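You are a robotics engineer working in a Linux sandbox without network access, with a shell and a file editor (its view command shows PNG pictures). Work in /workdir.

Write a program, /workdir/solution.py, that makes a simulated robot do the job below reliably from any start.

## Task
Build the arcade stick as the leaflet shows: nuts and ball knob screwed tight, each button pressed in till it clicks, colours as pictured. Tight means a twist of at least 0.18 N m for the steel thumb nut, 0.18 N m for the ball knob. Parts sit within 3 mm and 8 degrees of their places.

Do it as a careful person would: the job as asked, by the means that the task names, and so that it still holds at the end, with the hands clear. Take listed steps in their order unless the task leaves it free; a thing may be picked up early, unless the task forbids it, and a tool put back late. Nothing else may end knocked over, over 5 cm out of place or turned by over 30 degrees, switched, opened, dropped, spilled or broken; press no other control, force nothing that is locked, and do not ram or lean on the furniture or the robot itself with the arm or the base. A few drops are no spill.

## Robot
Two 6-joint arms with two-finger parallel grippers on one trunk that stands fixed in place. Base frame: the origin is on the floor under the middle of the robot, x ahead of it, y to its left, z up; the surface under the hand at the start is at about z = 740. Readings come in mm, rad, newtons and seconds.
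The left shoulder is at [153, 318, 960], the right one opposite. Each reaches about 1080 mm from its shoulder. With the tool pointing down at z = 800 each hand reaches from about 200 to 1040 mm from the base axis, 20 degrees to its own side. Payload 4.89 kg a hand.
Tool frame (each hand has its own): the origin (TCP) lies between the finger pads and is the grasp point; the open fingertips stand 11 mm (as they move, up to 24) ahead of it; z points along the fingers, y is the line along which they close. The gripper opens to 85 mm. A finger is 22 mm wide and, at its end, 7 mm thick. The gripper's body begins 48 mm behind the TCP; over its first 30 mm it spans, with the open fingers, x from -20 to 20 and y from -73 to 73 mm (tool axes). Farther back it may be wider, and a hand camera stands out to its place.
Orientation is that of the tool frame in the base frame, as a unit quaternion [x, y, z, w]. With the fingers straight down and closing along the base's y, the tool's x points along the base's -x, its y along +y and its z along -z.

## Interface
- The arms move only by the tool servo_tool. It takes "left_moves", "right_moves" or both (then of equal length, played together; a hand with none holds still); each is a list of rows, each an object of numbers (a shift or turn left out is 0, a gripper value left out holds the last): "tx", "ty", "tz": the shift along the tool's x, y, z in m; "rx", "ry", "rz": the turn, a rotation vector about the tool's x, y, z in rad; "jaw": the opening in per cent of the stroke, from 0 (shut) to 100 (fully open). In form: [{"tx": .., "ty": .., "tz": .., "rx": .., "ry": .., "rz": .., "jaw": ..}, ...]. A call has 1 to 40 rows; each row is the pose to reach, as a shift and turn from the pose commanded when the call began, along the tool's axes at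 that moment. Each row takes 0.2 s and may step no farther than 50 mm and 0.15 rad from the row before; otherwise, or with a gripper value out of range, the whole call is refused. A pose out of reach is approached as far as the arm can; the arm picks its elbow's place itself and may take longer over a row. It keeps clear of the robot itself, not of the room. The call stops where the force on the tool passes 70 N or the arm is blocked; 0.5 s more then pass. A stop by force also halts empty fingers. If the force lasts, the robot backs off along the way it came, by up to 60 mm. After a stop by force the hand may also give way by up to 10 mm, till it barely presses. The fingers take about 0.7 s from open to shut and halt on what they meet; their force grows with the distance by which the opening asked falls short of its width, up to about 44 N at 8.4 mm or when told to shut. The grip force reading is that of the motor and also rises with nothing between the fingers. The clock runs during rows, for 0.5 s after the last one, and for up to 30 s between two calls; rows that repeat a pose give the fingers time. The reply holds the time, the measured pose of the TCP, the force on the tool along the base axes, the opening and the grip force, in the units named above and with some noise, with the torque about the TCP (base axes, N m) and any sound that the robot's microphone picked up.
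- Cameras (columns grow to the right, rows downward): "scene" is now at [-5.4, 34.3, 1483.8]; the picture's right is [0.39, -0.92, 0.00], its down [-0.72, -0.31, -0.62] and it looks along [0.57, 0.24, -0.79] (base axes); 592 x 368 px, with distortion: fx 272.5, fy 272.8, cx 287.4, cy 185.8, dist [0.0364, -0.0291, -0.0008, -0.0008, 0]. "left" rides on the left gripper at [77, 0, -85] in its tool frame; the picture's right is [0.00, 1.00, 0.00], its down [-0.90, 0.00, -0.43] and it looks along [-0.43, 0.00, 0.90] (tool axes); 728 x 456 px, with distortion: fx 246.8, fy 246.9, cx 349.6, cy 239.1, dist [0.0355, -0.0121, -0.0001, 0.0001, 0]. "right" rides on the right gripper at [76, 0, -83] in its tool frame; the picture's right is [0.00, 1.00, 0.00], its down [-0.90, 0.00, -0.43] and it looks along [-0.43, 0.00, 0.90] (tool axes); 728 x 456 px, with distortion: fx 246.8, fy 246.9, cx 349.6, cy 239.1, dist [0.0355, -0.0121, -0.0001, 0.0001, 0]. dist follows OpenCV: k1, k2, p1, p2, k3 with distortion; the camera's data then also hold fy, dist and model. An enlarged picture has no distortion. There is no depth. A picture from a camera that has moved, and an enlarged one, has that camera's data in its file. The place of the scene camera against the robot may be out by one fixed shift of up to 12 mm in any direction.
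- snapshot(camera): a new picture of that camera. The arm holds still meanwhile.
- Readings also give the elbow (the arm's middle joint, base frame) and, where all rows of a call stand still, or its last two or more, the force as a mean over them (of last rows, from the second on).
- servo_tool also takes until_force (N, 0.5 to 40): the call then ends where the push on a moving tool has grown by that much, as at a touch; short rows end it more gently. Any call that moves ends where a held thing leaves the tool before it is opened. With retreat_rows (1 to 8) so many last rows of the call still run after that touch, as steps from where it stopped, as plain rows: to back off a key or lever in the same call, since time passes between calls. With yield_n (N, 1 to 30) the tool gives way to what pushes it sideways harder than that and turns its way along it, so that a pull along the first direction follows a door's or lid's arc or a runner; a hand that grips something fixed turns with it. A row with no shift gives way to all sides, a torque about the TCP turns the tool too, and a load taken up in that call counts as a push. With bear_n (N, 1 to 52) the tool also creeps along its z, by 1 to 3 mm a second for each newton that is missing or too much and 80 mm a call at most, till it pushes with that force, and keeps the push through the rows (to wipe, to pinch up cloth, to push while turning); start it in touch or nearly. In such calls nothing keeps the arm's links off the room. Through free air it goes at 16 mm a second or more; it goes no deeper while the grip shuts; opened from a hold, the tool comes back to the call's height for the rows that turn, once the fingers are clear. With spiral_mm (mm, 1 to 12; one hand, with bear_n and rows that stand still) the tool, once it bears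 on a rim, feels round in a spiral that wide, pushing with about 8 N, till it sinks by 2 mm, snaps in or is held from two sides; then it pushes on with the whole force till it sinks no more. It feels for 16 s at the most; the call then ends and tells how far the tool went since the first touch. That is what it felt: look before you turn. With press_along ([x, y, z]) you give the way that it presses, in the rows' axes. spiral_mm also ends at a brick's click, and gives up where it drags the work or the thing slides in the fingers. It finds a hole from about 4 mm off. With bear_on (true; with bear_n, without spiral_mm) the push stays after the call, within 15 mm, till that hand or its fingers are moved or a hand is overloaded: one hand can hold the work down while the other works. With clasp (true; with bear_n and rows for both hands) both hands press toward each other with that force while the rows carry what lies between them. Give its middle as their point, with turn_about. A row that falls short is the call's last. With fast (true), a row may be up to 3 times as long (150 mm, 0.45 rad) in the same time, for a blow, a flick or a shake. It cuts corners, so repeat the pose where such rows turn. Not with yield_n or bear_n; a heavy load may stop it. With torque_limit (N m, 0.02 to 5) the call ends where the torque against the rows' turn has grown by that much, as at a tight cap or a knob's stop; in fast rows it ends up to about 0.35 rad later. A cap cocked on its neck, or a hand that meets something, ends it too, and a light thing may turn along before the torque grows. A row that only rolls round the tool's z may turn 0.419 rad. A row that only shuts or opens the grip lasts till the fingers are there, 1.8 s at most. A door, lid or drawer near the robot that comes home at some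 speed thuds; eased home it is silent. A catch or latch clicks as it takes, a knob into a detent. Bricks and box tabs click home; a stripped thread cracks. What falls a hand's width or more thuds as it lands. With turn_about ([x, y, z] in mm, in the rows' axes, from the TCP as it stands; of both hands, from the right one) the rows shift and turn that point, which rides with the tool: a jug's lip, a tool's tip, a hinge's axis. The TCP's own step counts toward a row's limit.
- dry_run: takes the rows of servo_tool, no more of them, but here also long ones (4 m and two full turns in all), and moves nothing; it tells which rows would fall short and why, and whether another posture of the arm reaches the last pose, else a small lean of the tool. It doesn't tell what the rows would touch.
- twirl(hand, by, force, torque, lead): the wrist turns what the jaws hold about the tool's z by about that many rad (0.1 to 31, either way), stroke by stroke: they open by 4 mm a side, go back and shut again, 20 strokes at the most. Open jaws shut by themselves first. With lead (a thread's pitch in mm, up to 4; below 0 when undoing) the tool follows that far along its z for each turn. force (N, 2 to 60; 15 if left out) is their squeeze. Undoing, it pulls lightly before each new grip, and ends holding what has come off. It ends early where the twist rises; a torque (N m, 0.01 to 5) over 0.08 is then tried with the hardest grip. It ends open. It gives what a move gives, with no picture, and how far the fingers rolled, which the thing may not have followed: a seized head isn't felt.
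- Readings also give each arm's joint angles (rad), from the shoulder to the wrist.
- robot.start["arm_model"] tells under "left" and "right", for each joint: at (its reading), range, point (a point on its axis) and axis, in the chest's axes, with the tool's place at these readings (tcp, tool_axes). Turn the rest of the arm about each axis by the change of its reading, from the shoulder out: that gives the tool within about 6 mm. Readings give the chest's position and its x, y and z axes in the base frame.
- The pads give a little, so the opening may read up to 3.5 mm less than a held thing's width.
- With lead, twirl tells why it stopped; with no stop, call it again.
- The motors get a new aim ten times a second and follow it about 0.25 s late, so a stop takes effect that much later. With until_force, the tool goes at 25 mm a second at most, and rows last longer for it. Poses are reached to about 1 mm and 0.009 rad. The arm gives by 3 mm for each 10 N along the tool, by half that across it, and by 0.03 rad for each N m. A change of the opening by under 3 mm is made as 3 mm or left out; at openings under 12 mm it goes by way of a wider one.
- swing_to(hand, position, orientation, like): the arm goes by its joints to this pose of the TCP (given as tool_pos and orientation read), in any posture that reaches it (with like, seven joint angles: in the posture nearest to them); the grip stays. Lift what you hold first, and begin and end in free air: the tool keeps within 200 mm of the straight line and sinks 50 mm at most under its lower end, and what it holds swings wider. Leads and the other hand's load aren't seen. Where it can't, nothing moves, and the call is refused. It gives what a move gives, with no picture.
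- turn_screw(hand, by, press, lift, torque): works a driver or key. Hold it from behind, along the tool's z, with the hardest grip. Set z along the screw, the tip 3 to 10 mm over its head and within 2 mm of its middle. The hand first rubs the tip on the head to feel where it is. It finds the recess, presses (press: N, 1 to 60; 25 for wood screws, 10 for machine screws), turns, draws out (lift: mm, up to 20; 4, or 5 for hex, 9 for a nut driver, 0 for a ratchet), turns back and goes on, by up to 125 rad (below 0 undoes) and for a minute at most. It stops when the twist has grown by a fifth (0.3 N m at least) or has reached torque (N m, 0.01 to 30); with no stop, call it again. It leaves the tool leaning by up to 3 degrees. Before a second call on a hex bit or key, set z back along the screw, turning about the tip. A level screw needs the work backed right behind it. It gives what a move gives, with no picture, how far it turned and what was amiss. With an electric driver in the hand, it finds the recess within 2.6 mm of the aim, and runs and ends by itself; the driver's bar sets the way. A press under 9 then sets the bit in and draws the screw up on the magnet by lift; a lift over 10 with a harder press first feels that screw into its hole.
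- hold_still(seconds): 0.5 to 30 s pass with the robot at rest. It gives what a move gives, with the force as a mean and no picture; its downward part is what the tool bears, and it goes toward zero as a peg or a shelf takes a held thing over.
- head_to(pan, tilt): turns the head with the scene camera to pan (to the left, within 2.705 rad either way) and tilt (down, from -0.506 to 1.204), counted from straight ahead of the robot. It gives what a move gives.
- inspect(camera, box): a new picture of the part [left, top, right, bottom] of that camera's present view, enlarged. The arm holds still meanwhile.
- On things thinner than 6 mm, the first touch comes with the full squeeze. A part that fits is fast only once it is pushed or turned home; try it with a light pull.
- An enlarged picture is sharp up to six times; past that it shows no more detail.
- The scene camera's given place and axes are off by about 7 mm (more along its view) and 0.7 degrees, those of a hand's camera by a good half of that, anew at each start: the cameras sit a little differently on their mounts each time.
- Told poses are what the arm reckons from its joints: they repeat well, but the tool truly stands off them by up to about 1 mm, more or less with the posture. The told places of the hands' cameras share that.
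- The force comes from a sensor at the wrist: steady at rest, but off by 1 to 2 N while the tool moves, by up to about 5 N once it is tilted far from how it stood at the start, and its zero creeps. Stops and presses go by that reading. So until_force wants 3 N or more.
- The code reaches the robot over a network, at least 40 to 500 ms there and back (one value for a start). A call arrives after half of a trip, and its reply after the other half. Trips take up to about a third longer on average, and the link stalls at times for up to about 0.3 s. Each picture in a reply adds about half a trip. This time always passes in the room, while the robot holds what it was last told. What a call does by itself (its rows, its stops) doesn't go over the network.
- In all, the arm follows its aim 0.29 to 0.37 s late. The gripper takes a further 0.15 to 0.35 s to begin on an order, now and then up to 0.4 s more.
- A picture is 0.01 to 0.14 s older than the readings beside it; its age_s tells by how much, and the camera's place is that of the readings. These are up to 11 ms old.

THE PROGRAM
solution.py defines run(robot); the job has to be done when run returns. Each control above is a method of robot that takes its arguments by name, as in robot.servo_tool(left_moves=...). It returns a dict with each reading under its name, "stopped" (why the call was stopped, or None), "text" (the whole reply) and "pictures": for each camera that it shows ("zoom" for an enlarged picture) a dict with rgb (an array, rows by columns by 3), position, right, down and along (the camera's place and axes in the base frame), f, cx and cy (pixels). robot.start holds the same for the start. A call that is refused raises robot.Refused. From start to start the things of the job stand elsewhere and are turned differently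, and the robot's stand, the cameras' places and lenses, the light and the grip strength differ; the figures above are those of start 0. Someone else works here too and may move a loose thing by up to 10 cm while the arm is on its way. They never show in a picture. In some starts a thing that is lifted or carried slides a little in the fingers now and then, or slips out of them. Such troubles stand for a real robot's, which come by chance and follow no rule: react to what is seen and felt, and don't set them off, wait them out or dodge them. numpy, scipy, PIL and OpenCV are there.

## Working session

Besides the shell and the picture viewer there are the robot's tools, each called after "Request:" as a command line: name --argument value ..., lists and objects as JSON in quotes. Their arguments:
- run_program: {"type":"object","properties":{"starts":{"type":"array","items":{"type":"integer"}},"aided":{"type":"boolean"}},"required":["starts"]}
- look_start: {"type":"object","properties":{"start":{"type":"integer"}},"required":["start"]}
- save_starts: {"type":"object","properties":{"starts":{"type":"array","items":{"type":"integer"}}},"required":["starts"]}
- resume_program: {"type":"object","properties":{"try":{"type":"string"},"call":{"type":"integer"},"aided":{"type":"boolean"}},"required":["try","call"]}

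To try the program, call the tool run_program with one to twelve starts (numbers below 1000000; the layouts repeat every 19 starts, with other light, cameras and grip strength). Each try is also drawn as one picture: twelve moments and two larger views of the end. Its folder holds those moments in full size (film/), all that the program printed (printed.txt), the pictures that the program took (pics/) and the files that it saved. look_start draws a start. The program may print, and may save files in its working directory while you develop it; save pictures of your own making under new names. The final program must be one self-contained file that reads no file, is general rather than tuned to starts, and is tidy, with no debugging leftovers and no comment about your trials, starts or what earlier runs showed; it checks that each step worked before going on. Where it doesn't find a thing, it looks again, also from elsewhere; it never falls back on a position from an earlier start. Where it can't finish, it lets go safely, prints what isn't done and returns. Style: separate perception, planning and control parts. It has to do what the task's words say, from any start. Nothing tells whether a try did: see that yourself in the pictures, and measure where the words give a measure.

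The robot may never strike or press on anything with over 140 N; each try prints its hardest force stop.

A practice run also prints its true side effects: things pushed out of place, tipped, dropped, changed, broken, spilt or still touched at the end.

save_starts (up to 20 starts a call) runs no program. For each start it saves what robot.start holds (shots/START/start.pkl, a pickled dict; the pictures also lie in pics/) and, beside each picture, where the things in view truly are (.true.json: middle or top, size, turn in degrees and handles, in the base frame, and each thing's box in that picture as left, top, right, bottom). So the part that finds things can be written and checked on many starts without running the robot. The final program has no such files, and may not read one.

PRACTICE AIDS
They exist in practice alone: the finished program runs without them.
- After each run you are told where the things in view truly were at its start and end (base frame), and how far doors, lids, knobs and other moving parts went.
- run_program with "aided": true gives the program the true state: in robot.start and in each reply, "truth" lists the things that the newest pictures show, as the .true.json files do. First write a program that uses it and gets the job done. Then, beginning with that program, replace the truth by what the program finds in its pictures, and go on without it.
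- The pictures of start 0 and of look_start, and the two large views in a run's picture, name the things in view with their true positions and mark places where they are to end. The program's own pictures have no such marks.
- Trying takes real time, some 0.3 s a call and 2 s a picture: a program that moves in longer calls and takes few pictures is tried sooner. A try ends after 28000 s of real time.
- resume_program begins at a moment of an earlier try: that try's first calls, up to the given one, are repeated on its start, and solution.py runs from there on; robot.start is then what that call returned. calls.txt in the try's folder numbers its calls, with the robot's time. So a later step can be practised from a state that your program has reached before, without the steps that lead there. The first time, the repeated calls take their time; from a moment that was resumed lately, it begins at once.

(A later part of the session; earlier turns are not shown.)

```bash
        reached = ((bend > self.ELBOW_RANGE[0] + margin) & (abs(twist) < self.TWIST_LIMIT - margin)
''')
sub(p,'''    SILL, CLUTTER = ((330, -410, 810), (500, 320, 870)), ((-400, -1500, 700), (400, -570, 800))
''','''    SILL, CLUTTER, LIP = ((330, -410, 810), (500, 320, 870)), ((-400, -1500, 700), (400, -570, 800)), ((-412, -1500, 700), (-396, 600, 755))
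''')
sub(p,'''    def ground_distance(self, points):
''','''    def on_panel(self, point):
        local = apply(inverse(self.case), point)
        return bool(box_distance(local[:2], *CASE.box[:, :2]) < 4 and local[2] > -15)

    def ground_distance(self, points):
''')
sub(p,'''        gaps = np.min([self.leaflet_distance(flat), self.WALL_AHEAD - local[:, 0], self.WALL_LEFT - local[:, 1], box_distance(local, *self.SILL),
                       box_distance(local, *self.CLUTTER)] + [self.ground_distance(flat) + self.GROUND_GIVE] * ground, 0)
''','''        gaps = np.min([self.leaflet_distance(flat), self.WALL_AHEAD - local[:, 0], self.WALL_LEFT - local[:, 1]]
                      + [box_distance(local, *box) for box in (self.SILL, self.CLUTTER, self.LIP)]
                      + [self.ground_distance(flat) + self.GROUND_GIVE] * ground, 0)
''')
sub(p,'''        self.kinematics, self.room = kinematics, room

''','''        self.kinematics, self.room, self.misses = kinematics, room, []

''')
between(p,'    def effort(self, start, tools):','    def viewpoint(','''    def effort(self, start, tools):
        """A rough measure of the time from one pose to others, with a fine for poses like those that the hand failed to get to."""
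        tools = np.asarray(tools)
        twists = self.kinematics.solve(np.concatenate([[start], tools]))[1]
        fines = sum(2.0 * (norm(tools[:, :3, 3] - miss[:3, 3]) < 70) * ((tools[:, :3, :3] * miss[:3, :3]).sum((1, 2)) > 2.8) for miss in self.misses)
        return norm(tools[:, :3, 3] - start[:3, 3]) / 2000 + abs(twists[1:] - twists[0]) / 12 + fines

    def ways_over(self, start, goal):
        """Lists of stops that lead from start to goal, ever higher."""
        yield [start, goal]
        top, centre = max(start[2, 3], goal[2, 3]), self.kinematics.shoulder + 430 * EX
        for rise, pull in ((0, 0), (30, 0), (70, 0), (130, 0), (70, 120), (150, 120), (230, 0), (230, 200)):
            yield [start] + [shifted(end, UP * (top + rise - end[2, 3]) + pull * unit((centre - end[:3, 3]) * [1, 1, 0])) for end in (start, goal)] + [goal]

    def ways_round(self, start, goal, load):
        """Lists of stops that carry a part low around the case and in over a near edge, so that it keeps away from the open holes."""
        case, half = self.room.case, CASE.box[1, :2] + load.kind.shape.radius + 30
        first, last = (apply(inverse(case) @ end, load.middle)[:2] for end in (start, goal))
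        corners = half * np.array([(1, 1), (-1, 1), (-1, -1), (1, -1)])
        rounds = [[]] + [[corner] for corner in corners] + [[corners[i], corners[(i + way) % 4]] for i in range(4) for way in (1, -1)]
        doors = [np.where(np.arange(2) == axis, side * half, last) for axis in (0, 1) for side in (-1, 1)]
        paths = [np.array([first, *via, door]) for door in doors for via in rounds]
        paths = [path for path in paths if all(box_distance(np.linspace(a, b, 30)[3:], -half, half).min() > min(-15, box_distance(a, -half, half))
                                               for a, b in zip(path, path[1:]))]
        for path in sorted(paths, key=lambda path: norm(np.diff(path, axis=0)).sum() + 6 * norm(path[-1] - last))[:4]:
            turning = np.argmax(norm(np.diff(path, axis=0)))
            low = [pose([*apply(case, [*point, 0])[:2], start[2, 3]], (start if i < turning else goal)[:3, :3]) for i, point in enumerate(path[1:])]
            yield [start, *low, shifted(low[-1], UP * max(goal[2, 3] - start[2, 3], 0)), goal]

    def route(self, start, goal, opening, load=None):
        """Poses that lead from start to goal, as low and as straight as the room allows."""
        ends = np.clip(self.clearance([start, goal], opening, load, margin=-0.1), -8, None)
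        onto_panel = load is not None and self.room.on_panel(goal[:3, 3]) and not self.room.on_panel(start[:3, 3])
        for stops in [*(self.ways_round(start, goal, load) if onto_panel else ()), *self.ways_over(start, goal)]:
            for long_way in (False, True):
                legs = [(a, b, long_way and not np.allclose(a[:3, :3], b[:3, :3]))
                        for a, b in zip(stops, stops[1:]) if not np.allclose(a, b, atol=1e-3)] or [(start, goal, False)]
                fine = np.array([p for a, b, way in legs for p in leg(a, b, way, 20)])
                reached, twists, _ = self.kinematics.solve(np.concatenate([[start], fine]))
                if not reached[1:].all() or (abs(np.diff(twists)) > 0.6).any():
                    continue
                wanted = np.min([np.full(len(fine), 16)] + [gap + 0.2 * norm(fine[:, :3, 3] - end[:3, 3]) for gap, end in zip(ends, (start, goal))], 0)
                if (self.clearance(fine, opening, load, margin=0) > wanted - 0.5).all():
                    return [p for a, b, way in legs for p in leg(a, b, way)]
        raise Trouble("there is no clear path for the hand")

''')
between(p,'    def grips(self, start, thing, put_tilt):','    def spots(','''    def rough_grips(self, start, thing, put_tilt, least):
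        """For each way to turn the hand, the spot on the pads that best keeps the fingertips that far off what lies around."""
        kind, axis = thing.kind, thing.frame[:3, 2]
        base = pose(thing.frame[:3, 3], turn(swing(UP, axis)) @ turn(UP * (np.arctan2(axis[1], axis[0]) if thing.tilt > DEG else yaw_of(thing.frame))))
        spins = np.array([base @ level((0, 0, 0), a * np.pi / 12) for a in range(24)])
        for hold in kind.holds[:1] if put_tilt is None else kind.holds:
            tips = np.vstack([box_surface([*low[:2], high[2] - 8], high, 11) for low, high in finger_boxes(hold.width + 4)[:2]])
            for prices, frames in ways_to_hold(kind, hold, put_tilt):
                tools = spins[:, None] @ np.linalg.inv(frames)
                tools = tools[(tools[:, 0, 2, 2] < -np.cos(STEEPEST)) & self.kinematics.solve(tools[:, 0], 0.12)[0]]
                if len(tools):
                    gaps = self.room.distance(tips @ tools[..., :3, :3].swapaxes(-1, -2) + tools[..., None, :3, 3], thing).min(-1)
                    costs = prices + 1.5 * np.maximum(1 - gaps / 7, 0) + 99 * (gaps <= least)
                    efforts = self.effort(start, tools[:, 0]) + 3 * (1 + tools[:, 0, 2, 2])
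                    yield from (Grip(tools[i, j], hold, hold.width, costs[i, j] + efforts[i], put_tilt)
                                for i, j in enumerate(costs.argmin(1)) if costs[i, j] < 99)

    def grips(self, start, thing, put_tilts):
        """The best few ways to take a part that is to be put down at one of these tilts or, with None, to be fitted."""
        found, least = [], 0.1 + Room.GROUND_GIVE * (not self.room.on_panel(thing.middle))
        options = [replace(grip, cost=grip.cost + 0.4 * rank) for rank, tilt in enumerate(put_tilts) for grip in self.rough_grips(start, thing, tilt, least)]
        for grip in sorted(options, key=lambda grip: grip.cost)[:500]:
            if len(found) >= 6 and grip.cost > sorted(other.cost for other in found)[5]:
                break
            tight = self.clearance([grip.tool], grip.hold.width + 4, ignore=thing)[0]
            if tight <= least or self.clearance([grip.tool], grip.hold.width + 4)[0] < 0:
                continue
            path = [along(grip.tool, -back) for back in (0, 10, 25, APPROACH)]
            hidden = self.room.hides(thing.middle[None] - 8 * UP * (not self.room.on_panel(thing.middle)), apply(path[-1], CAMERA))[0]
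            for spare, price in ((16, 0), (8, 0.3), (4.5, 0.9)):
                gap = self.clearance(path, grip.hold.width + spare, ignore=thing).min()
                if gap > least:
                    found.append(replace(grip, opening=grip.hold.width + spare, cost=grip.cost + price + hidden + max(min(tight, 7) - gap, 0) / 5))
                    break
        return sorted(found, key=lambda grip: grip.cost)[:6]

    def pick(self, start, thing, place):
        """How to take a part: so that it can be fitted in its place at once, or else so that it can be put down in a better way."""
        if thing.tilt < (DEG if thing.kind is BALL else 30 * DEG):
            for grip in self.grips(start, thing, [None]):
                if self.seat(grip.tool, held(thing, grip.tool), grip.hold, place) is not None:
                    return grip
        for tilts in better_tilts(thing):
            for grip in self.grips(start, thing, tilts):
                if self.put_down(grip.tool, gripped(thing, grip.tool, grip.hold), grip.hold, grip.put_tilt, thing) is not None:
                    return grip
        raise Trouble(f"the {thing.kind.name} lies where the fingers cannot take it")

''')
sub(p,'''    if thing.kind is not BALL:
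        frame = turned_about(frame, swing(frame[:3, 2], frame[:3, 2] * [1, 0, 1]), contact)
''','''    if thing.kind is not BALL:
        frame = turned_about(frame, swing(frame[:3, 2], frame[:3, 2] * ([0, 1, 0] if hold.endwise else [1, 0, 1])), contact)
''')
sub(p,"    \"\"\"A part as it sits in the fingers once the pads have centred it and laid its side flat.\"\"\"","    \"\"\"A part as it sits in the fingers once the pads have centred and squared it.\"\"\"")

p='src/40_arm.py'
between(p,'    def __init__(self, robot, side):','    def is_at(','''    def __init__(self, robot, side):
        self.robot, self.side, self.clicks, self.bumps = robot, side, 0, 0
        self.note(robot.start)
        picture = robot.start["pictures"][side]
        self.mount, self.fix = inverse(self.tool) @ told_camera(picture), np.eye(4)
        self.focal, self.centre = float(picture["f"]), np.array([picture["cx"], picture["cy"]], float)
        self.picture_size = np.array(picture["rgb"].shape[1::-1])

    def call(self, control, **arguments):
        try:
            return getattr(self.robot, control)(**arguments)
        except self.robot.Refused as refusal:
            raise Trouble(f"the robot refused: {refusal}") from refusal

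    def note(self, reply):
        position, orientation, opening = (reply[f"{self.side}_{name}"] for name in ("tool_pos", "orientation", "grip_width"))
        self.tool, self.opening = pose(position, Rotation.from_quat(orientation).as_matrix()), float(opening)
        self.clock, self.stopped = float(reply["clock"]), reply["stopped"] or ""
        self.clicks += any(line.startswith("heard") and "snap" in line for line in reply["text"].splitlines())
        self.bumps += "passed its limit" in self.stopped or "was blocked" in self.stopped

    def servo(self, rows, **options):
        self.note(self.call("servo_tool", **{f"{self.side}_moves": rows}, **options))

    def row(self, goal):
        step = inverse(self.tool) @ goal
        return dict(zip(("tx", "ty", "tz", "rx", "ry", "rz"), map(float, [*step[:3, 3] / 1000, *rotvec_of(step)])))

    def follow(self, poses, opening=None):
        """Moves the tool through closely spaced poses in free air."""
        while poses:
            count = next((i for i, goal in enumerate(poses) if i == 40 or norm(rotvec_of(inverse(self.tool) @ goal)) > 2), len(poses))
            rows = [self.row(goal) for goal in poses[:count]]
            if opening is not None:
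                rows[0]["jaw"] = 100 * opening / STROKE
            self.servo(rows)
            if self.stopped or not self.is_at(poses[count - 1], 12):
                raise Trouble(self.stopped or "the hand did not get where it was sent")
            poses = poses[count:] and leg(self.tool, poses[count]) + poses[count + 1:]

''')
between(p,'    def move(self, goal','    def bear(','''    def move(self, goal, tolerance=3.0, opening=None):
        """A straight move through free air, repeated for what is left till the tool is there."""
        for _ in range(3):
            self.follow(leg(self.tool, goal), opening)
            if self.is_at(goal, tolerance):
                return
        if not self.is_at(goal, max(tolerance, 2.0)):
            raise Trouble("the hand did not get where it was sent")

    def feel(self, goal, force, step=4.0):
        """A short, slow and straight move that ends at a touch. Tells how far from the goal it ended."""
        distance = norm(goal[:3, 3] - self.tool[:3, 3])
        self.servo([self.row(stop) for stop in leg(self.tool, goal, step=max(step, distance / 39))], until_force=force)
        return float(norm(goal[:3, 3] - self.tool[:3, 3]))

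    def set_opening(self, opening):
        self.servo([{"jaw": 100 * float(np.clip(opening, 0, STROKE)) / STROKE}])

''')
between(p,'    def twirl(','    def picture(','''    def twirl(self, radians, torque):
        """Screws the part between the fingers down its thread. Tells how far it should have gone, and whether the twist reached that torque."""
        reply = self.call("twirl", hand=self.side, by=radians, torque=torque, lead=PITCH)
        self.note(reply)
        if "hold nothing" in self.stopped:
            raise Trouble("the fingers found nothing to turn")
        return PITCH * abs(float(reply["fingers rolled"])) / (2 * np.pi), "rose to the torque" in self.stopped

''')
sub(p,'self.robot.inspect(camera=self.side, box=box)','self.call("inspect", camera=self.side, box=box)')
E
cat > src/50_job.py <<'E'
# ======================================================================================================================
# Control: getting about, taking parts and putting them down
# ======================================================================================================================

class Hand:
    """The working arm in the room, and the part that it holds."""

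    OPEN = 60.0

    def __init__(self, arm, planner):
        self.arm, self.planner, self.room = arm, planner, planner.room
        self.load = self.hold = None

    def carried(self):
        return Thing(self.load.kind, self.arm.tool @ self.load.frame)

    def has_lost_load(self):
        return self.load is not None and self.arm.opening < self.hold.width - SQUEEZE + 1.3

    def check_load(self):
        if self.has_lost_load():
            raise Trouble("it has left the fingers")

    def travel(self, goal, opening=None, tolerance=3.0):
        """Goes to a pose in free air, around what is in the way."""
        try:
            self.arm.follow(self.planner.route(self.arm.tool, goal, max(opening or 0, self.arm.opening), self.load), opening)
            if not self.arm.is_at(goal, tolerance):
                self.arm.move(goal, tolerance)
        except Trouble:
            self.check_load()
            self.planner.misses.append(goal)
            raise
        self.check_load()

    def take(self, thing, grip):
        """Goes down from the approach pose, grips the part and lifts it over the other parts."""
        arm, room = self.arm, self.room
        self.travel(along(grip.tool, -APPROACH), grip.opening, 1.0)
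        try:
            if arm.feel(grip.tool, 5) > 3:
                raise Trouble("the fingers met something on their way to it")
            arm.set_opening(grip.hold.width - SQUEEZE)
            if abs(arm.opening - grip.hold.width) > SQUEEZE / 2:
                raise Trouble("the fingers did not close on it as they should")
            load = gripped(thing, arm.tool, grip.hold)
            if room.on_panel(thing.middle) and arm.feel(shifted(arm.tool, 24 * room.case[:3, 2]), 15) > 3:
                raise Trouble("it does not come off the panel")
        except Trouble:
            self.planner.misses.append(grip.tool)
            arm.set_opening(grip.opening)
            raise
        self.load, self.hold = load, grip.hold
        room.loose.remove(thing)
        arm.move(shifted(arm.tool, UP * max(BOARD_Z + CASE.height + 2 - self.carried().hull[:, 2].min(), 25)), 5)
        self.check_load()

    def release(self, spare):
        """Opens the fingers, and gives the part as it was let go."""
        thing, self.load = self.carried(), None
        self.arm.set_opening(self.hold.width + spare)
        return thing

    def back_off(self, distance=APPROACH):
        self.arm.move(along(self.arm.tool, -distance), 5)

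    def put_down(self, tilt):
        """Lays the held part on a free spot of the table: at that tilt if it can, or else as it is held."""
        for tilt, least in ((tilt, Room.GROUND_GIVE), (tilt, -2), (self.carried().tilt / DEG, -4)):
            tool = self.planner.put_down(self.arm.tool, self.load, self.hold, tilt, least=least)
            if tool is not None:
                break
        else:
            raise Trouble("there is no room to put it down")
        self.travel(shifted(tool, 45 * UP))
        if self.arm.feel(shifted(tool, 5 * UP), 4) < 2:
            self.arm.feel(shifted(tool, -4 * UP), 3, step=1.0)
        self.check_load()
        self.room.loose.append(self.release(14))
        self.back_off()

    def free_up(self, tilt=0):
        """Gets the hand clear and empty, whatever it was doing. If it has lost its part, tells where."""
        lost_at = None
        for _ in range(4):
            if self.has_lost_load():
                lost_at = self.release(RELEASE).middle
            with suppress(Trouble):
                if self.planner.clearance([self.arm.tool], self.arm.opening, self.load, margin=-1)[0] < 15:
                    way_out = -self.arm.tool[:3, 2] if self.load is None else UP
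                    self.arm.feel(shifted(self.arm.tool, APPROACH * way_out), 20)
                if self.load is not None:
                    self.put_down(tilt)
                return lost_at
        raise Lost("the hand cannot be freed")


# ======================================================================================================================
# The job: finding out how things stand
# ======================================================================================================================

class Scout:
    """Takes the hand's camera about and keeps the knowledge of the room up to date."""

    NEAR_BOARD, WHOLE_MAT = ((-200, -500), (200, 480)), ((-380, -570), (350, 560))
    MOST_SECONDS, MOST_BUMPS = 3300, 3

    def __init__(self, hand):
        self.hand, self.arm, self.planner, self.room = hand, hand.arm, hand.planner, hand.room
        self.failures = []

    def screened(self, view):
        view.screens = [self.room.screen()]
        return view

    def look(self, target, distance, sight=UP, yaw=None):
        if self.arm.clock > self.MOST_SECONDS or self.arm.bumps >= self.MOST_BUMPS:
            raise Lost("too much has gone wrong to go on")
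        self.hand.travel(self.planner.viewpoint(self.arm.tool, target, distance, sight, yaw), None if self.hand.load else Hand.OPEN, 10)
        return self.screened(self.arm.wide_view())

    def get_acquainted(self, first_view):
        """Measures the camera's place on the hand, the case, the board and the leaflet, and maps the parts."""
        arm, room, views, mounts = self.arm, self.room, [], []
        for yaw, tilt, distance in ((-110, 25, 220), (-60, 0, 280), (-20, 35, 200), (30, 0, 190), (70, 30, 240), (130, 10, 220)):
            with suppress(Trouble):
                views.append(self.look(room.case[:3, 3], distance, heading(yaw * DEG + np.pi, tilt * DEG), yaw * DEG))
                views[-1].screens = []
                mounts.append(inverse(arm.tool) @ views[-1].told)
        arm.fix, room.case = calibrate(views, room.case)
        arm.mount = pose(np.mean(mounts, 0)[:3, 3], Rotation.from_matrix(np.array(mounts)[:, :3, :3]).mean().as_matrix())
        for view in [first_view] + views:
            self.screened(view).camera = view.told @ arm.fix
        room.board = refine_board([first_view] + views, room.board)
        room.leaflet = room.board @ pose(Room.LEAFLET_FOOT)
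        leaflet = find_leaflet([first_view, self.look(apply(room.board, [200, 0, 120]), 330, heading(np.pi, 0.9), 0)], room.leaflet)
        if leaflet is not None:
            room.leaflet, room.leaflet_doubt = leaflet, np.array([2.0, 2.0])
        self.survey(*self.NEAR_BOARD)

    def survey(self, low, high, sight=UP):
        """Maps the parts on a stretch of the table, given from the middle of the board."""
        room = self.room
        x, y = np.meshgrid(np.arange(low[0], high[0] + 1, 20), np.arange(low[1], high[1] + 1, 20))
        cells = apply(room.board, np.stack([x.ravel(), y.ravel(), 0 * x.ravel()], 1))
        cells[:, 2] = room.ground(cells) + 12
        cells = cells[(CASE.distance(apply(inverse(room.case), cells)) > 12) & (room.leaflet_distance(cells) > 8)]
        while len(cells):
            patch = cells[(abs(cells - cells[0]) < (210, 290, 50)).all(1)]
            target = patch[np.argmin(norm(patch - patch.mean(0)))]
            done = norm(cells - target) < 50
            with suppress(Trouble):
                view = self.look(target, 310, sight, yaw=0)
                room.loose = Finder(view, room).revised(room.loose)
                done |= (unit(view.eye - cells)[:, 2] > 0.7) & view.shows(cells, 40)
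            cells = cells[~done]

    def survey_around(self, point):
        middle = self.room.on_board(point)[:2]
        self.survey(np.maximum(middle - 160, self.WHOLE_MAT[0]), np.minimum(middle + 160, self.WHOLE_MAT[1]))

    def survey_panel(self, kind, sight=UP):
        """Maps the parts of this kind that lie on the panel."""
        for x in (-70, 70):
            with suppress(Trouble):
                view = self.look_at_panel((x, 0, 0), sight)
                self.room.loose = PanelFinder(view, self.room, kind).revised(self.room.loose)

    def finder(self, view, thing):
        return PanelFinder(view, self.room, thing.kind) if self.room.on_panel(thing.middle) else Finder(view, self.room)

    def examine(self, rough, sight):
        """Has a close look at a thing and what lies around it. Gives the picture's finder and the new sightings."""
        if rough.kind is BALL and rough.tilt > 30 * DEG:
            sight = unit(0.9 * sight - rough.frame[:3, 2])
        finder = self.finder(self.look(rough.middle, 270 if rough.kind is LEVER else 220, sight), rough)
        known, rough.trust = self.room.loose, 0.0
        self.room.loose = finder.revised(known, near=rough.middle, within=120)
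        return finder, [thing for thing in self.room.loose if thing not in known]

    def find_hole(self, ball, first_view):
        """Looks at a ball from all round, since a hole that faces sideways does not show from above."""
        for yaw in (60, 180, 300):
            if ball.tilt < DEG:
                with suppress(Trouble):
                    view = self.look(ball.middle, 190, heading(yaw * DEG, 50 * DEG))
                    frame = fit(BALL.shape, ball.frame, [first_view, view], (4, 2, 1), (3, 3, 3), (1e-3, 1e-3, 1e-3))
                    if support_of(BALL.shape, frame, [view], 0.7) > 0.4:
                        ball.frame = with_hole(frame, [view])

    def is_doubtful(self, thing):
        needed = sum(place.kind is thing.kind for place in LEAFLET) - sum(place.kind is thing.kind for place in self.room.fitted)
        return thing.kind is not STAND and (thing.trust < 0.5 or sum(other.kind is thing.kind for other in self.room.loose) > needed)

    def failures_at(self, thing):
        return sum(norm(thing.middle - point) < 30 for point in self.failures)

    def awkwardness(self, thing, kind):
        return (10 * (thing.kind is not kind) + 2 * self.failures_at(thing) - 5 * self.room.on_panel(thing.middle)
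                + (thing.tilt > 10 * DEG) - thing.trust + norm(thing.middle - self.arm.tool[:3, 3]) / 1000)

    def locate(self, kind):
        """Finds a part of this kind, looking ever wider and from other sides. Gives it with the finder of its close picture."""
        def slant(turns):
            return heading(np.pi + 2.1 * turns, 22 * DEG * (turns > 0))

        for round_, area in enumerate((None, None, self.NEAR_BOARD, self.WHOLE_MAT, self.WHOLE_MAT)):
            examined = []
            if area is not None:
                self.survey_panel(kind, slant(round_))
                self.survey(*area, slant((round_ != 3) * round_))
            for _ in range(6):
                candidates = [thing for thing in self.room.loose if (thing.kind is kind or self.is_doubtful(thing))
                              and all(norm(thing.middle - point) > 15 for point in examined)]
                if not candidates:
                    break
                rough = min(candidates, key=lambda thing: self.awkwardness(thing, kind))
                examined.append(rough.middle)
                with suppress(Trouble):
                    finder, sightings = self.examine(rough, slant(round_ + self.failures_at(rough)))
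                    for thing in sightings:
                        if thing.kind is kind and norm(thing.middle - rough.middle) < 30:
                            if kind is BALL:
                                self.find_hole(thing, finder.view)
                            return thing, finder
        raise Lost(f"no {kind.name} was found")

    def second_look(self, thing, finder):
        """Checks a part from where the hand is now, and puts the result in the map.

        A part that has been found on the same spot time and again needs no more proof than that something shows there.
        """
        room = self.room
        second = self.finder(self.screened(self.arm.close_view(thing.middle, 85 if thing.kind is LEVER else 60)), thing)
        seen = confirm(thing, [finder, second])
        if seen is None and (self.failures_at(thing) < 3 or second.shows_nothing_at(thing)):
            raise Trouble("it is not as it was seen")
        seen = seen or thing
        seen.frame = shifted(seen.frame, UP * np.clip(-room.ground_distance(seen.hull).min(), 0, 2))
        room.loose[room.loose.index(thing)] = seen
        if seen.kind is not thing.kind:
            raise Trouble(f"what looked like it is a {seen.kind.name}")
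        return seen

    def masked(self, view, but=None):
        """The picture without what the held part and the fitted parts cover."""
        view, load = copy.copy(view), self.hand.load
        solids = [(place.kind.shape, self.room.case @ place.frame) for place in self.room.fitted if place.kind is not but]
        for shape, frame in solids + ([(load.kind.shape, view.tool @ load.frame)] if load else []):
            view.blind = view.blind | view.covered_by(shape, frame, 1.5)
        return view

    def track_case(self, view):
        """Brings the case's pose up to date, and tells whether the picture shows it where it was."""
        views = [self.masked(view)]
        views[0].screens = []
        case = fit(CASE, self.room.case, views, (4, 2.5, 1.5, 1, 0.7), (2, 2, 1), (0.005, 0.005, 0.01), self.room.case[:3, :3])
        if support_of(CASE, case, views) < 0.45:
            return False
        self.room.case = case
        return True

    def find_case_again(self):
        for distance, yaw in ((400, 0), (420, 90), (420, -90)):
            with suppress(Trouble):
                self.look(self.room.case[:3, 3], distance, yaw=yaw * DEG)
                view = self.arm.whole_view()
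                self.room.case = next(case for case in (find_case(view), self.room.case) if case is not None)
                if self.track_case(view):
                    return
        raise Lost("the case is not to be found")

    def look_at_panel(self, point, sight=UP):
        """A picture of the panel around a point given in its frame."""
        for _ in range(2):
            view = self.look(apply(self.room.case, point), 220, sight)
            if self.track_case(view):
                return self.screened(view)
            self.find_case_again()
        raise Trouble("the panel was not seen")

    def lever_spot(self, view):
        """Where a picture shows the fitted lever on the panel, or None."""
        case, views = self.room.case, [self.masked(view, LEVER)]
        frame = fit(LEVER.shape, case @ LEAFLET[0].frame, views, (2, 1.2, 0.7, 0.5), (0.6, 0.6, 0.1), (0.002, 0.002, 0.02), case[:3, :3])
        return (inverse(case) @ frame)[:2, 3] if support_of(LEVER.shape, frame, views) > 0.3 else None

    def sees_in_place(self, place):
        """Whether a part sits in its place, fast or not, as seen from where the hand is or else from two other sides."""
        views = [self.screened(self.arm.wide_view())]
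        for yaw in (None, 120, 240):
            with suppress(Trouble):
                if yaw is not None:
                    views = [self.look_at_panel(place.frame[:3, 3], heading(yaw * DEG, 25 * DEG))]
                if sits(place, self.room.case, views[0]):
                    return True
        return False


# ======================================================================================================================
# The job: building the stick
# ======================================================================================================================

class Builder:
    """Fits the parts one by one."""

    HOVER, TORQUE, TRIES = 35.0, 0.3, 10

    def __init__(self, scout):
        self.scout, self.hand, self.arm, self.planner, self.room = scout, scout.hand, scout.arm, scout.planner, scout.room

    def add(self, place):
        """Fetches a part, sets it in its place and makes it fast. When a step goes wrong, it takes stock and goes on from there."""
        clicks, aimed = self.arm.clicks, None
        for _ in range(self.TRIES):
            try:
                if aimed is None:
                    self.fetch(place)
                    aimed = self.set_in(place)
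                else:
                    self.hand.travel(along(self.planner.around(self.arm.tool, aimed), -APPROACH))
                if place.kind in BUTTONS:
                    self.press_home(aimed, clicks)
                elif place.kind in THREADED:
                    self.screw_tight(aimed)
                elif not self.scout.sees_in_place(aimed):
                    raise Trouble("it is not in its place")
                self.room.fitted.append(place)
                return
            except Trouble as trouble:
                print(f"{place.kind.name}: {trouble}")
                aimed = self.take_stock(place, aimed)
        raise Lost(f"the {place.kind.name} could not be fitted")

    def take_stock(self, place, aimed):
        """Frees the hand and looks for a part that it has let go of. Gives the place if the part sits there, or else None."""
        room, scout = self.room, self.scout
        lost_at = self.hand.free_up(50 * (place.kind is BALL))
        if lost_at is None and aimed is None:
            return None
        lost_at = apply(room.case, place.frame[:3, 3]) if lost_at is None else lost_at
        if CASE.distance(apply(inverse(room.case), lost_at)) < 120:
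            if scout.sees_in_place(aimed or place):
                return aimed or place
            scout.survey_panel(place.kind)
        scout.survey_around(lost_at)
        return None

    def fetch(self, place):
        """Ends with a part in the fingers that can go in that place. One that lies badly is set upright first."""
        for _ in range(5):
            thing, finder = self.scout.locate(place.kind)
            self.scout.failures.append(thing.middle)
            grip = self.planner.pick(self.arm.tool, thing, place)
            self.hand.travel(along(grip.tool, -APPROACH), grip.opening)
            thing = self.scout.second_look(thing, finder)
            grip = self.planner.pick(self.arm.tool, thing, place)
            self.hand.take(thing, grip)
            self.scout.failures.pop()
            if thing.kind is WASHER and abs(thing.frame[2, 3] - BOARD_Z - STAND_TOP) < 5:
                self.room.loose.append(Thing(STAND, shifted(thing.frame, -STAND_TOP * UP), trust=1.0))
            if grip.put_tilt is None:
                return
            self.hand.put_down(grip.put_tilt)
        raise Trouble("it does not stay upright")

    def foot(self, tool):
        """Where the held part's foot is, in the panel's frame, with the tool in that pose."""
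        return (inverse(self.room.case) @ tool @ self.hand.load.frame)[:3, 3]

    def seat(self, place, height=None, keep_yaw=True):
        """The tool pose that has the held part over its place: with its foot at that height, or else as deep as it can go."""
        tool = self.planner.seat(self.arm.tool, self.hand.load, self.hand.hold, place, keep_yaw)
        if tool is None:
            raise Trouble("it cannot be set in as it is held")
        return tool if height is None else shifted(tool, self.room.case[:3, 2] * (height - self.foot(tool)[2]))

    def aim(self, place):
        """Hovers over the place and measures both it and the held part from there. Gives the place as it truly is."""
        hand, scout = self.hand, self.scout
        for _ in range(3):
            hand.travel(self.seat(place, place.entry + self.HOVER, False))
            hand.load = fit_in_fingers(hand.load, self.arm.close_view(hand.carried().middle, 1.3 * place.kind.shape.radius + 15))
            view = self.arm.wide_view()
            if scout.track_case(view):
                spot = scout.lever_spot(view) if place.kind in (SLEEVE, WASHER, BALL) else None
                return place if spot is None else replace(place, x=spot[0], y=spot[1])
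            scout.find_case_again()
        raise Trouble("its place was not seen")

    def set_in(self, place):
        """Lowers the held part into its place and lets go. Gives the place as it truly is."""
        arm, hand = self.arm, self.hand
        lowest = place.z + (2 if place.kind in THREADED else -4)
        for _ in range(2):
            aimed = self.aim(place)
            goal, normal = self.seat(aimed), self.room.case[:3, 2]
            arm.move(shifted(goal, normal * (place.entry + 4 - self.foot(goal)[2])), 0.3)
            arm.feel(goal, 10, step=1.5)
            hand.check_load()
            if self.foot(arm.tool)[2] > place.caught:
                arm.bear(10, -normal, spiral_mm=4)
                hand.check_load()
            x, y, height = self.foot(arm.tool)
            if lowest < height < place.caught and np.hypot(x - aimed.x, y - aimed.y) < 5.5:
                hand.release(RELEASE)
                hand.back_off(35)
                return aimed
            arm.feel(shifted(arm.tool, normal * (place.entry + 20 - height)), 20)
            hand.check_load()
        raise Trouble("it did not go into its place")

    def in_line(self, place, height):
        """The tool pose on the axis of a place, turned as the tool is now, with the TCP at that height over the panel."""
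        rotation = turn(swing(self.arm.tool[:3, 2], -self.room.case[:3, 2])) @ self.arm.tool[:3, :3]
        return pose(apply(self.room.case, (place.x, place.y, height)), rotation)

    def touch(self, place, expected):
        """Feels with the shut fingertips for the top of a part that stands about so far over its seat. Tells how far it truly does."""
        arm, top = self.arm, place.z + place.kind.shape.height + fingertip(0)
        arm.move(self.in_line(place, top + expected + 14))
        arm.set_opening(0)
        if arm.feel(self.in_line(place, top + expected + 4), 4, step=3) < 1.5:
            arm.feel(self.in_line(place, top - 4), 4, step=1)
        height = apply(inverse(self.room.case), arm.tool[:3, 3])[2] - top
        if height < -2.5:
            raise Trouble("it is not in its place")
        return height

    def press_home(self, place, clicks):
        """Presses a button in till one more click than so many has been heard."""
        self.touch(place, 2)
        for force in (25, 35, 44, 52):
            if self.arm.clicks == clicks:
                self.arm.bear(force, -self.room.case[:3, 2])
        self.hand.back_off(35)
        if self.arm.clicks == clicks:
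            raise Trouble("it did not click")

    def screw_tight(self, place):
        """Turns a nut or the ball down its thread till it sits on its seat and takes the torque."""
        arm, hold = self.arm, place.kind.holds[0]
        left = self.touch(place, 7)
        for _ in range(6):
            if arm.opening < hold.width:
                self.hand.back_off(8)
                arm.set_opening(hold.width + 12)
            arm.move(self.in_line(place, place.z + left + hold.height - hold.depth + 1 + fingertip(hold.width)), 0.4)
            gone, tight = arm.twirl(31, self.TORQUE)
            left = self.touch(place, 1) if tight else max(left - gone, 0.5)
            if tight and left < 2.5:
                self.hand.back_off(35)
                return
        raise Trouble("it does not get tight")


def get_ready(robot):
    """Takes the right arm out of the way and lets the left one get to know the room. Gives its scout."""
    shoulders = {side: np.array(robot.start["arm_model"][side]["point"][0]) + robot.start["chest position"] for side in ("left", "right")}
    idle, arm = Arm(robot, "right"), Arm(robot, "left")
    idle.move(pose(shoulders["right"] + [340, -90, 150], idle.tool[:3, :3]), 10)
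    kinematics = Kinematics(robot.start["arm_model"]["left"], np.array(robot.start["chest position"]))
    for x, y in ((390, 80), (300, 80), (480, 80), (390, 200), (390, -40)):
        try:
            arm.move(shifted(arm.tool, UP * max(shoulders["left"][2] + 100 - arm.tool[2, 3], 0)), 10)
            arm.move(pose(shoulders["left"] + [x, y, 260], tool_axes(0)), 10, STROKE)
            view = arm.whole_view()
            case = find_case(view)
            board = None if case is None else find_board(view, case)
            if board is not None:
                scout = Scout(Hand(arm, Planner(kinematics, Room(board, case))))
                scout.get_acquainted(view)
                return scout
        except Trouble as trouble:
            print(f"getting ready: {trouble}")
    raise Lost("the case and the board were not found")


def leave(hand):
    """Ends with the hand empty and well clear of the work."""
    with suppress(Trouble, Lost):
        hand.free_up()
        hand.travel(shifted(hand.arm.tool, UP * max(hand.room.case[2, 3] + 170 - hand.arm.tool[2, 3], 0)), Hand.OPEN, 10)


def run(robot):
    scout, todo = None, list(LEAFLET)
    try:
        scout = get_ready(robot)
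        builder = Builder(scout)
        while todo:
            builder.add(todo[0])
            todo.pop(0)
    except (Trouble, Lost) as reason:
        print(f"Stopped, since {reason}.")
    if scout is not None:
        leave(scout.hand)
    print("Not fitted: " + ", ".join(place.kind.name for place in todo) if todo else "The arcade stick is built.")
E
python3 - <<'E'
exec(open('tmp/ed.py').read())
p='src/30_plan.py'
sub(p,'''

def held(thing, tool):
''','''
    def around(self, start, place):
        """A tool pose that has the fingers around a part in its place."""
        hold = place.kind.holds[0]
        tool = self.seat(start, Thing(place.kind, ways_to_hold(place.kind, hold, None)[0][1][0]), hold, place)
        if tool is None:
            raise Trouble("the fingers cannot get to its place")
        return tool


def held(thing, tool):
''')
p='src/26_parts.py'
sub(p,'''def confirm(thing, finders):
''','''def sits(place, case, view):
    """Whether a picture shows a part in its place: on its seat or, where it has yet to be made fast, a little over it."""
    shape, rises = place.kind.shape, (0, 3, 6) if place.kind in THREADED else (0, 2) if place.kind in BUTTONS else (0,)
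    frames = [fit(shape, along(case @ place.frame, rise), [view], (1.5, 1, 0.7), (0.4, 0.4, 0.5), (0.005, 0.005, 0.02), case[:3, :3]) for rise in rises]
    return max(support_of(shape, frame, [view]) for frame in frames)


def confirm(thing, finders):
''')
E
cat > tmp/s2.py <<'E'
exec(open('/workdir/dev.py').read())
import collections
pos=collections.defaultdict(list); neg=collections.defaultdict(list)
for name in sys.argv[1:]:
    r=Run(name)
    for i in [i for i in r.called('aim') if r.meta[i]['caller'][-1]=='wide_view']:
        room=r.room(min(i+1,len(r.meta)-1)); n=len(r.room(i).fitted); v=r.view(i); v.screens=[room.screen()]; load=r.load(i)
        v.blind=v.covered_by(load.kind.shape,v.tool@load.frame,1.5)
        for k in (n-1,n,n+1):
            if 0<=k<17:
                pl=LEAFLET[k]; P=whole_outline(pl.kind.shape,room.case@pl.frame,v)[0]; P=P[apply(inverse(room.case),P)[:,2]>-1]
                if v.shows(P).mean()>0.7: (pos if k<n else neg)[pl.kind.name].append(sits(pl,room.case,v))
for k in KINDS: print(k.name,'in',np.sort(pos[k.name]),'\n    out',np.sort(neg[k.name])[::-1][:12])
E
python3 tmp/s2.py 012_start{0,1,2,5,7,10,11,12}
```

```text
lever unit in [0.61 0.64 0.65 0.65 0.66 0.67 0.67 0.68] 
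    out []
thumb nut in [0.32 0.36 0.36 0.38 0.41 0.44 0.46 0.47 0.47 0.5  0.51 0.52] 
    out [0.16 0.14 0.13 0.13 0.13 0.13 0.13 0.13 0.11 0.11 0.1  0.09]
shaft sleeve in [0.61 0.64 0.7  0.71 0.71 0.77 0.77] 
    out [0.23 0.22 0.2  0.19 0.16 0.15 0.14 0.14 0.12 0.12 0.11 0.11]
dust washer in [0.53 0.59 0.6  0.62 0.65 0.66 0.66 0.73] 
    out [0.16 0.15 0.13 0.13 0.13 0.12 0.11 0.07 0.07 0.06 0.04 0.04]
ball knob in [] 
    out []
white button in [0.57 0.58 0.59 0.59 0.59 0.66 0.67 0.68 0.68 0.72 0.74] 
    out [0.18 0.18 0.18 0.18 0.18 0.17 0.17 0.17 0.16 0.16 0.16 0.16]
blue button in [0.79 0.8  0.82 0.86 0.88] 
    out [0.21 0.21 0.17 0.16 0.16 0.16 0.15]
red button in [0.79 0.8  0.82 0.83 0.86 0.87 0.88] 
    out [0.2  0.19 0.18 0.18 0.18 0.17 0.15 0.15 0.15 0.14 0.14 0.13]
yellow button in [0.71 0.73 0.79 0.8  0.82 0.83 0.83 0.84 0.87] 
    out [0.19 0.19 0.18 0.18 0.17 0.17 0.17 0.17 0.17 0.16 0.16 0.14]
green button in [0.78 0.86 0.88] 
    out [0.24 0.23 0.2  0.19 0.19 0.17 0.17 0.17 0.16 0.14]
```

```bash
cd /workdir; ls; wc -l src/*.py devsrc/*.py dev.py fake.py
```

```text
__pycache__
build.sh
dev.py
devsrc
exp
fake.py
mont.py
pics
runs
shots
solution.py
src
start0
tmp
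tools_truth.py
   128 src/00_head.py
   272 src/10_shapes.py
   170 src/20_fit.py
   107 src/24_layout.py
   399 src/26_parts.py
   393 src/30_plan.py
   104 src/40_arm.py
   498 src/50_job.py
    28 devsrc/collect.py
    74 devsrc/record.py
    52 dev.py
    29 fake.py
  2254 total
```

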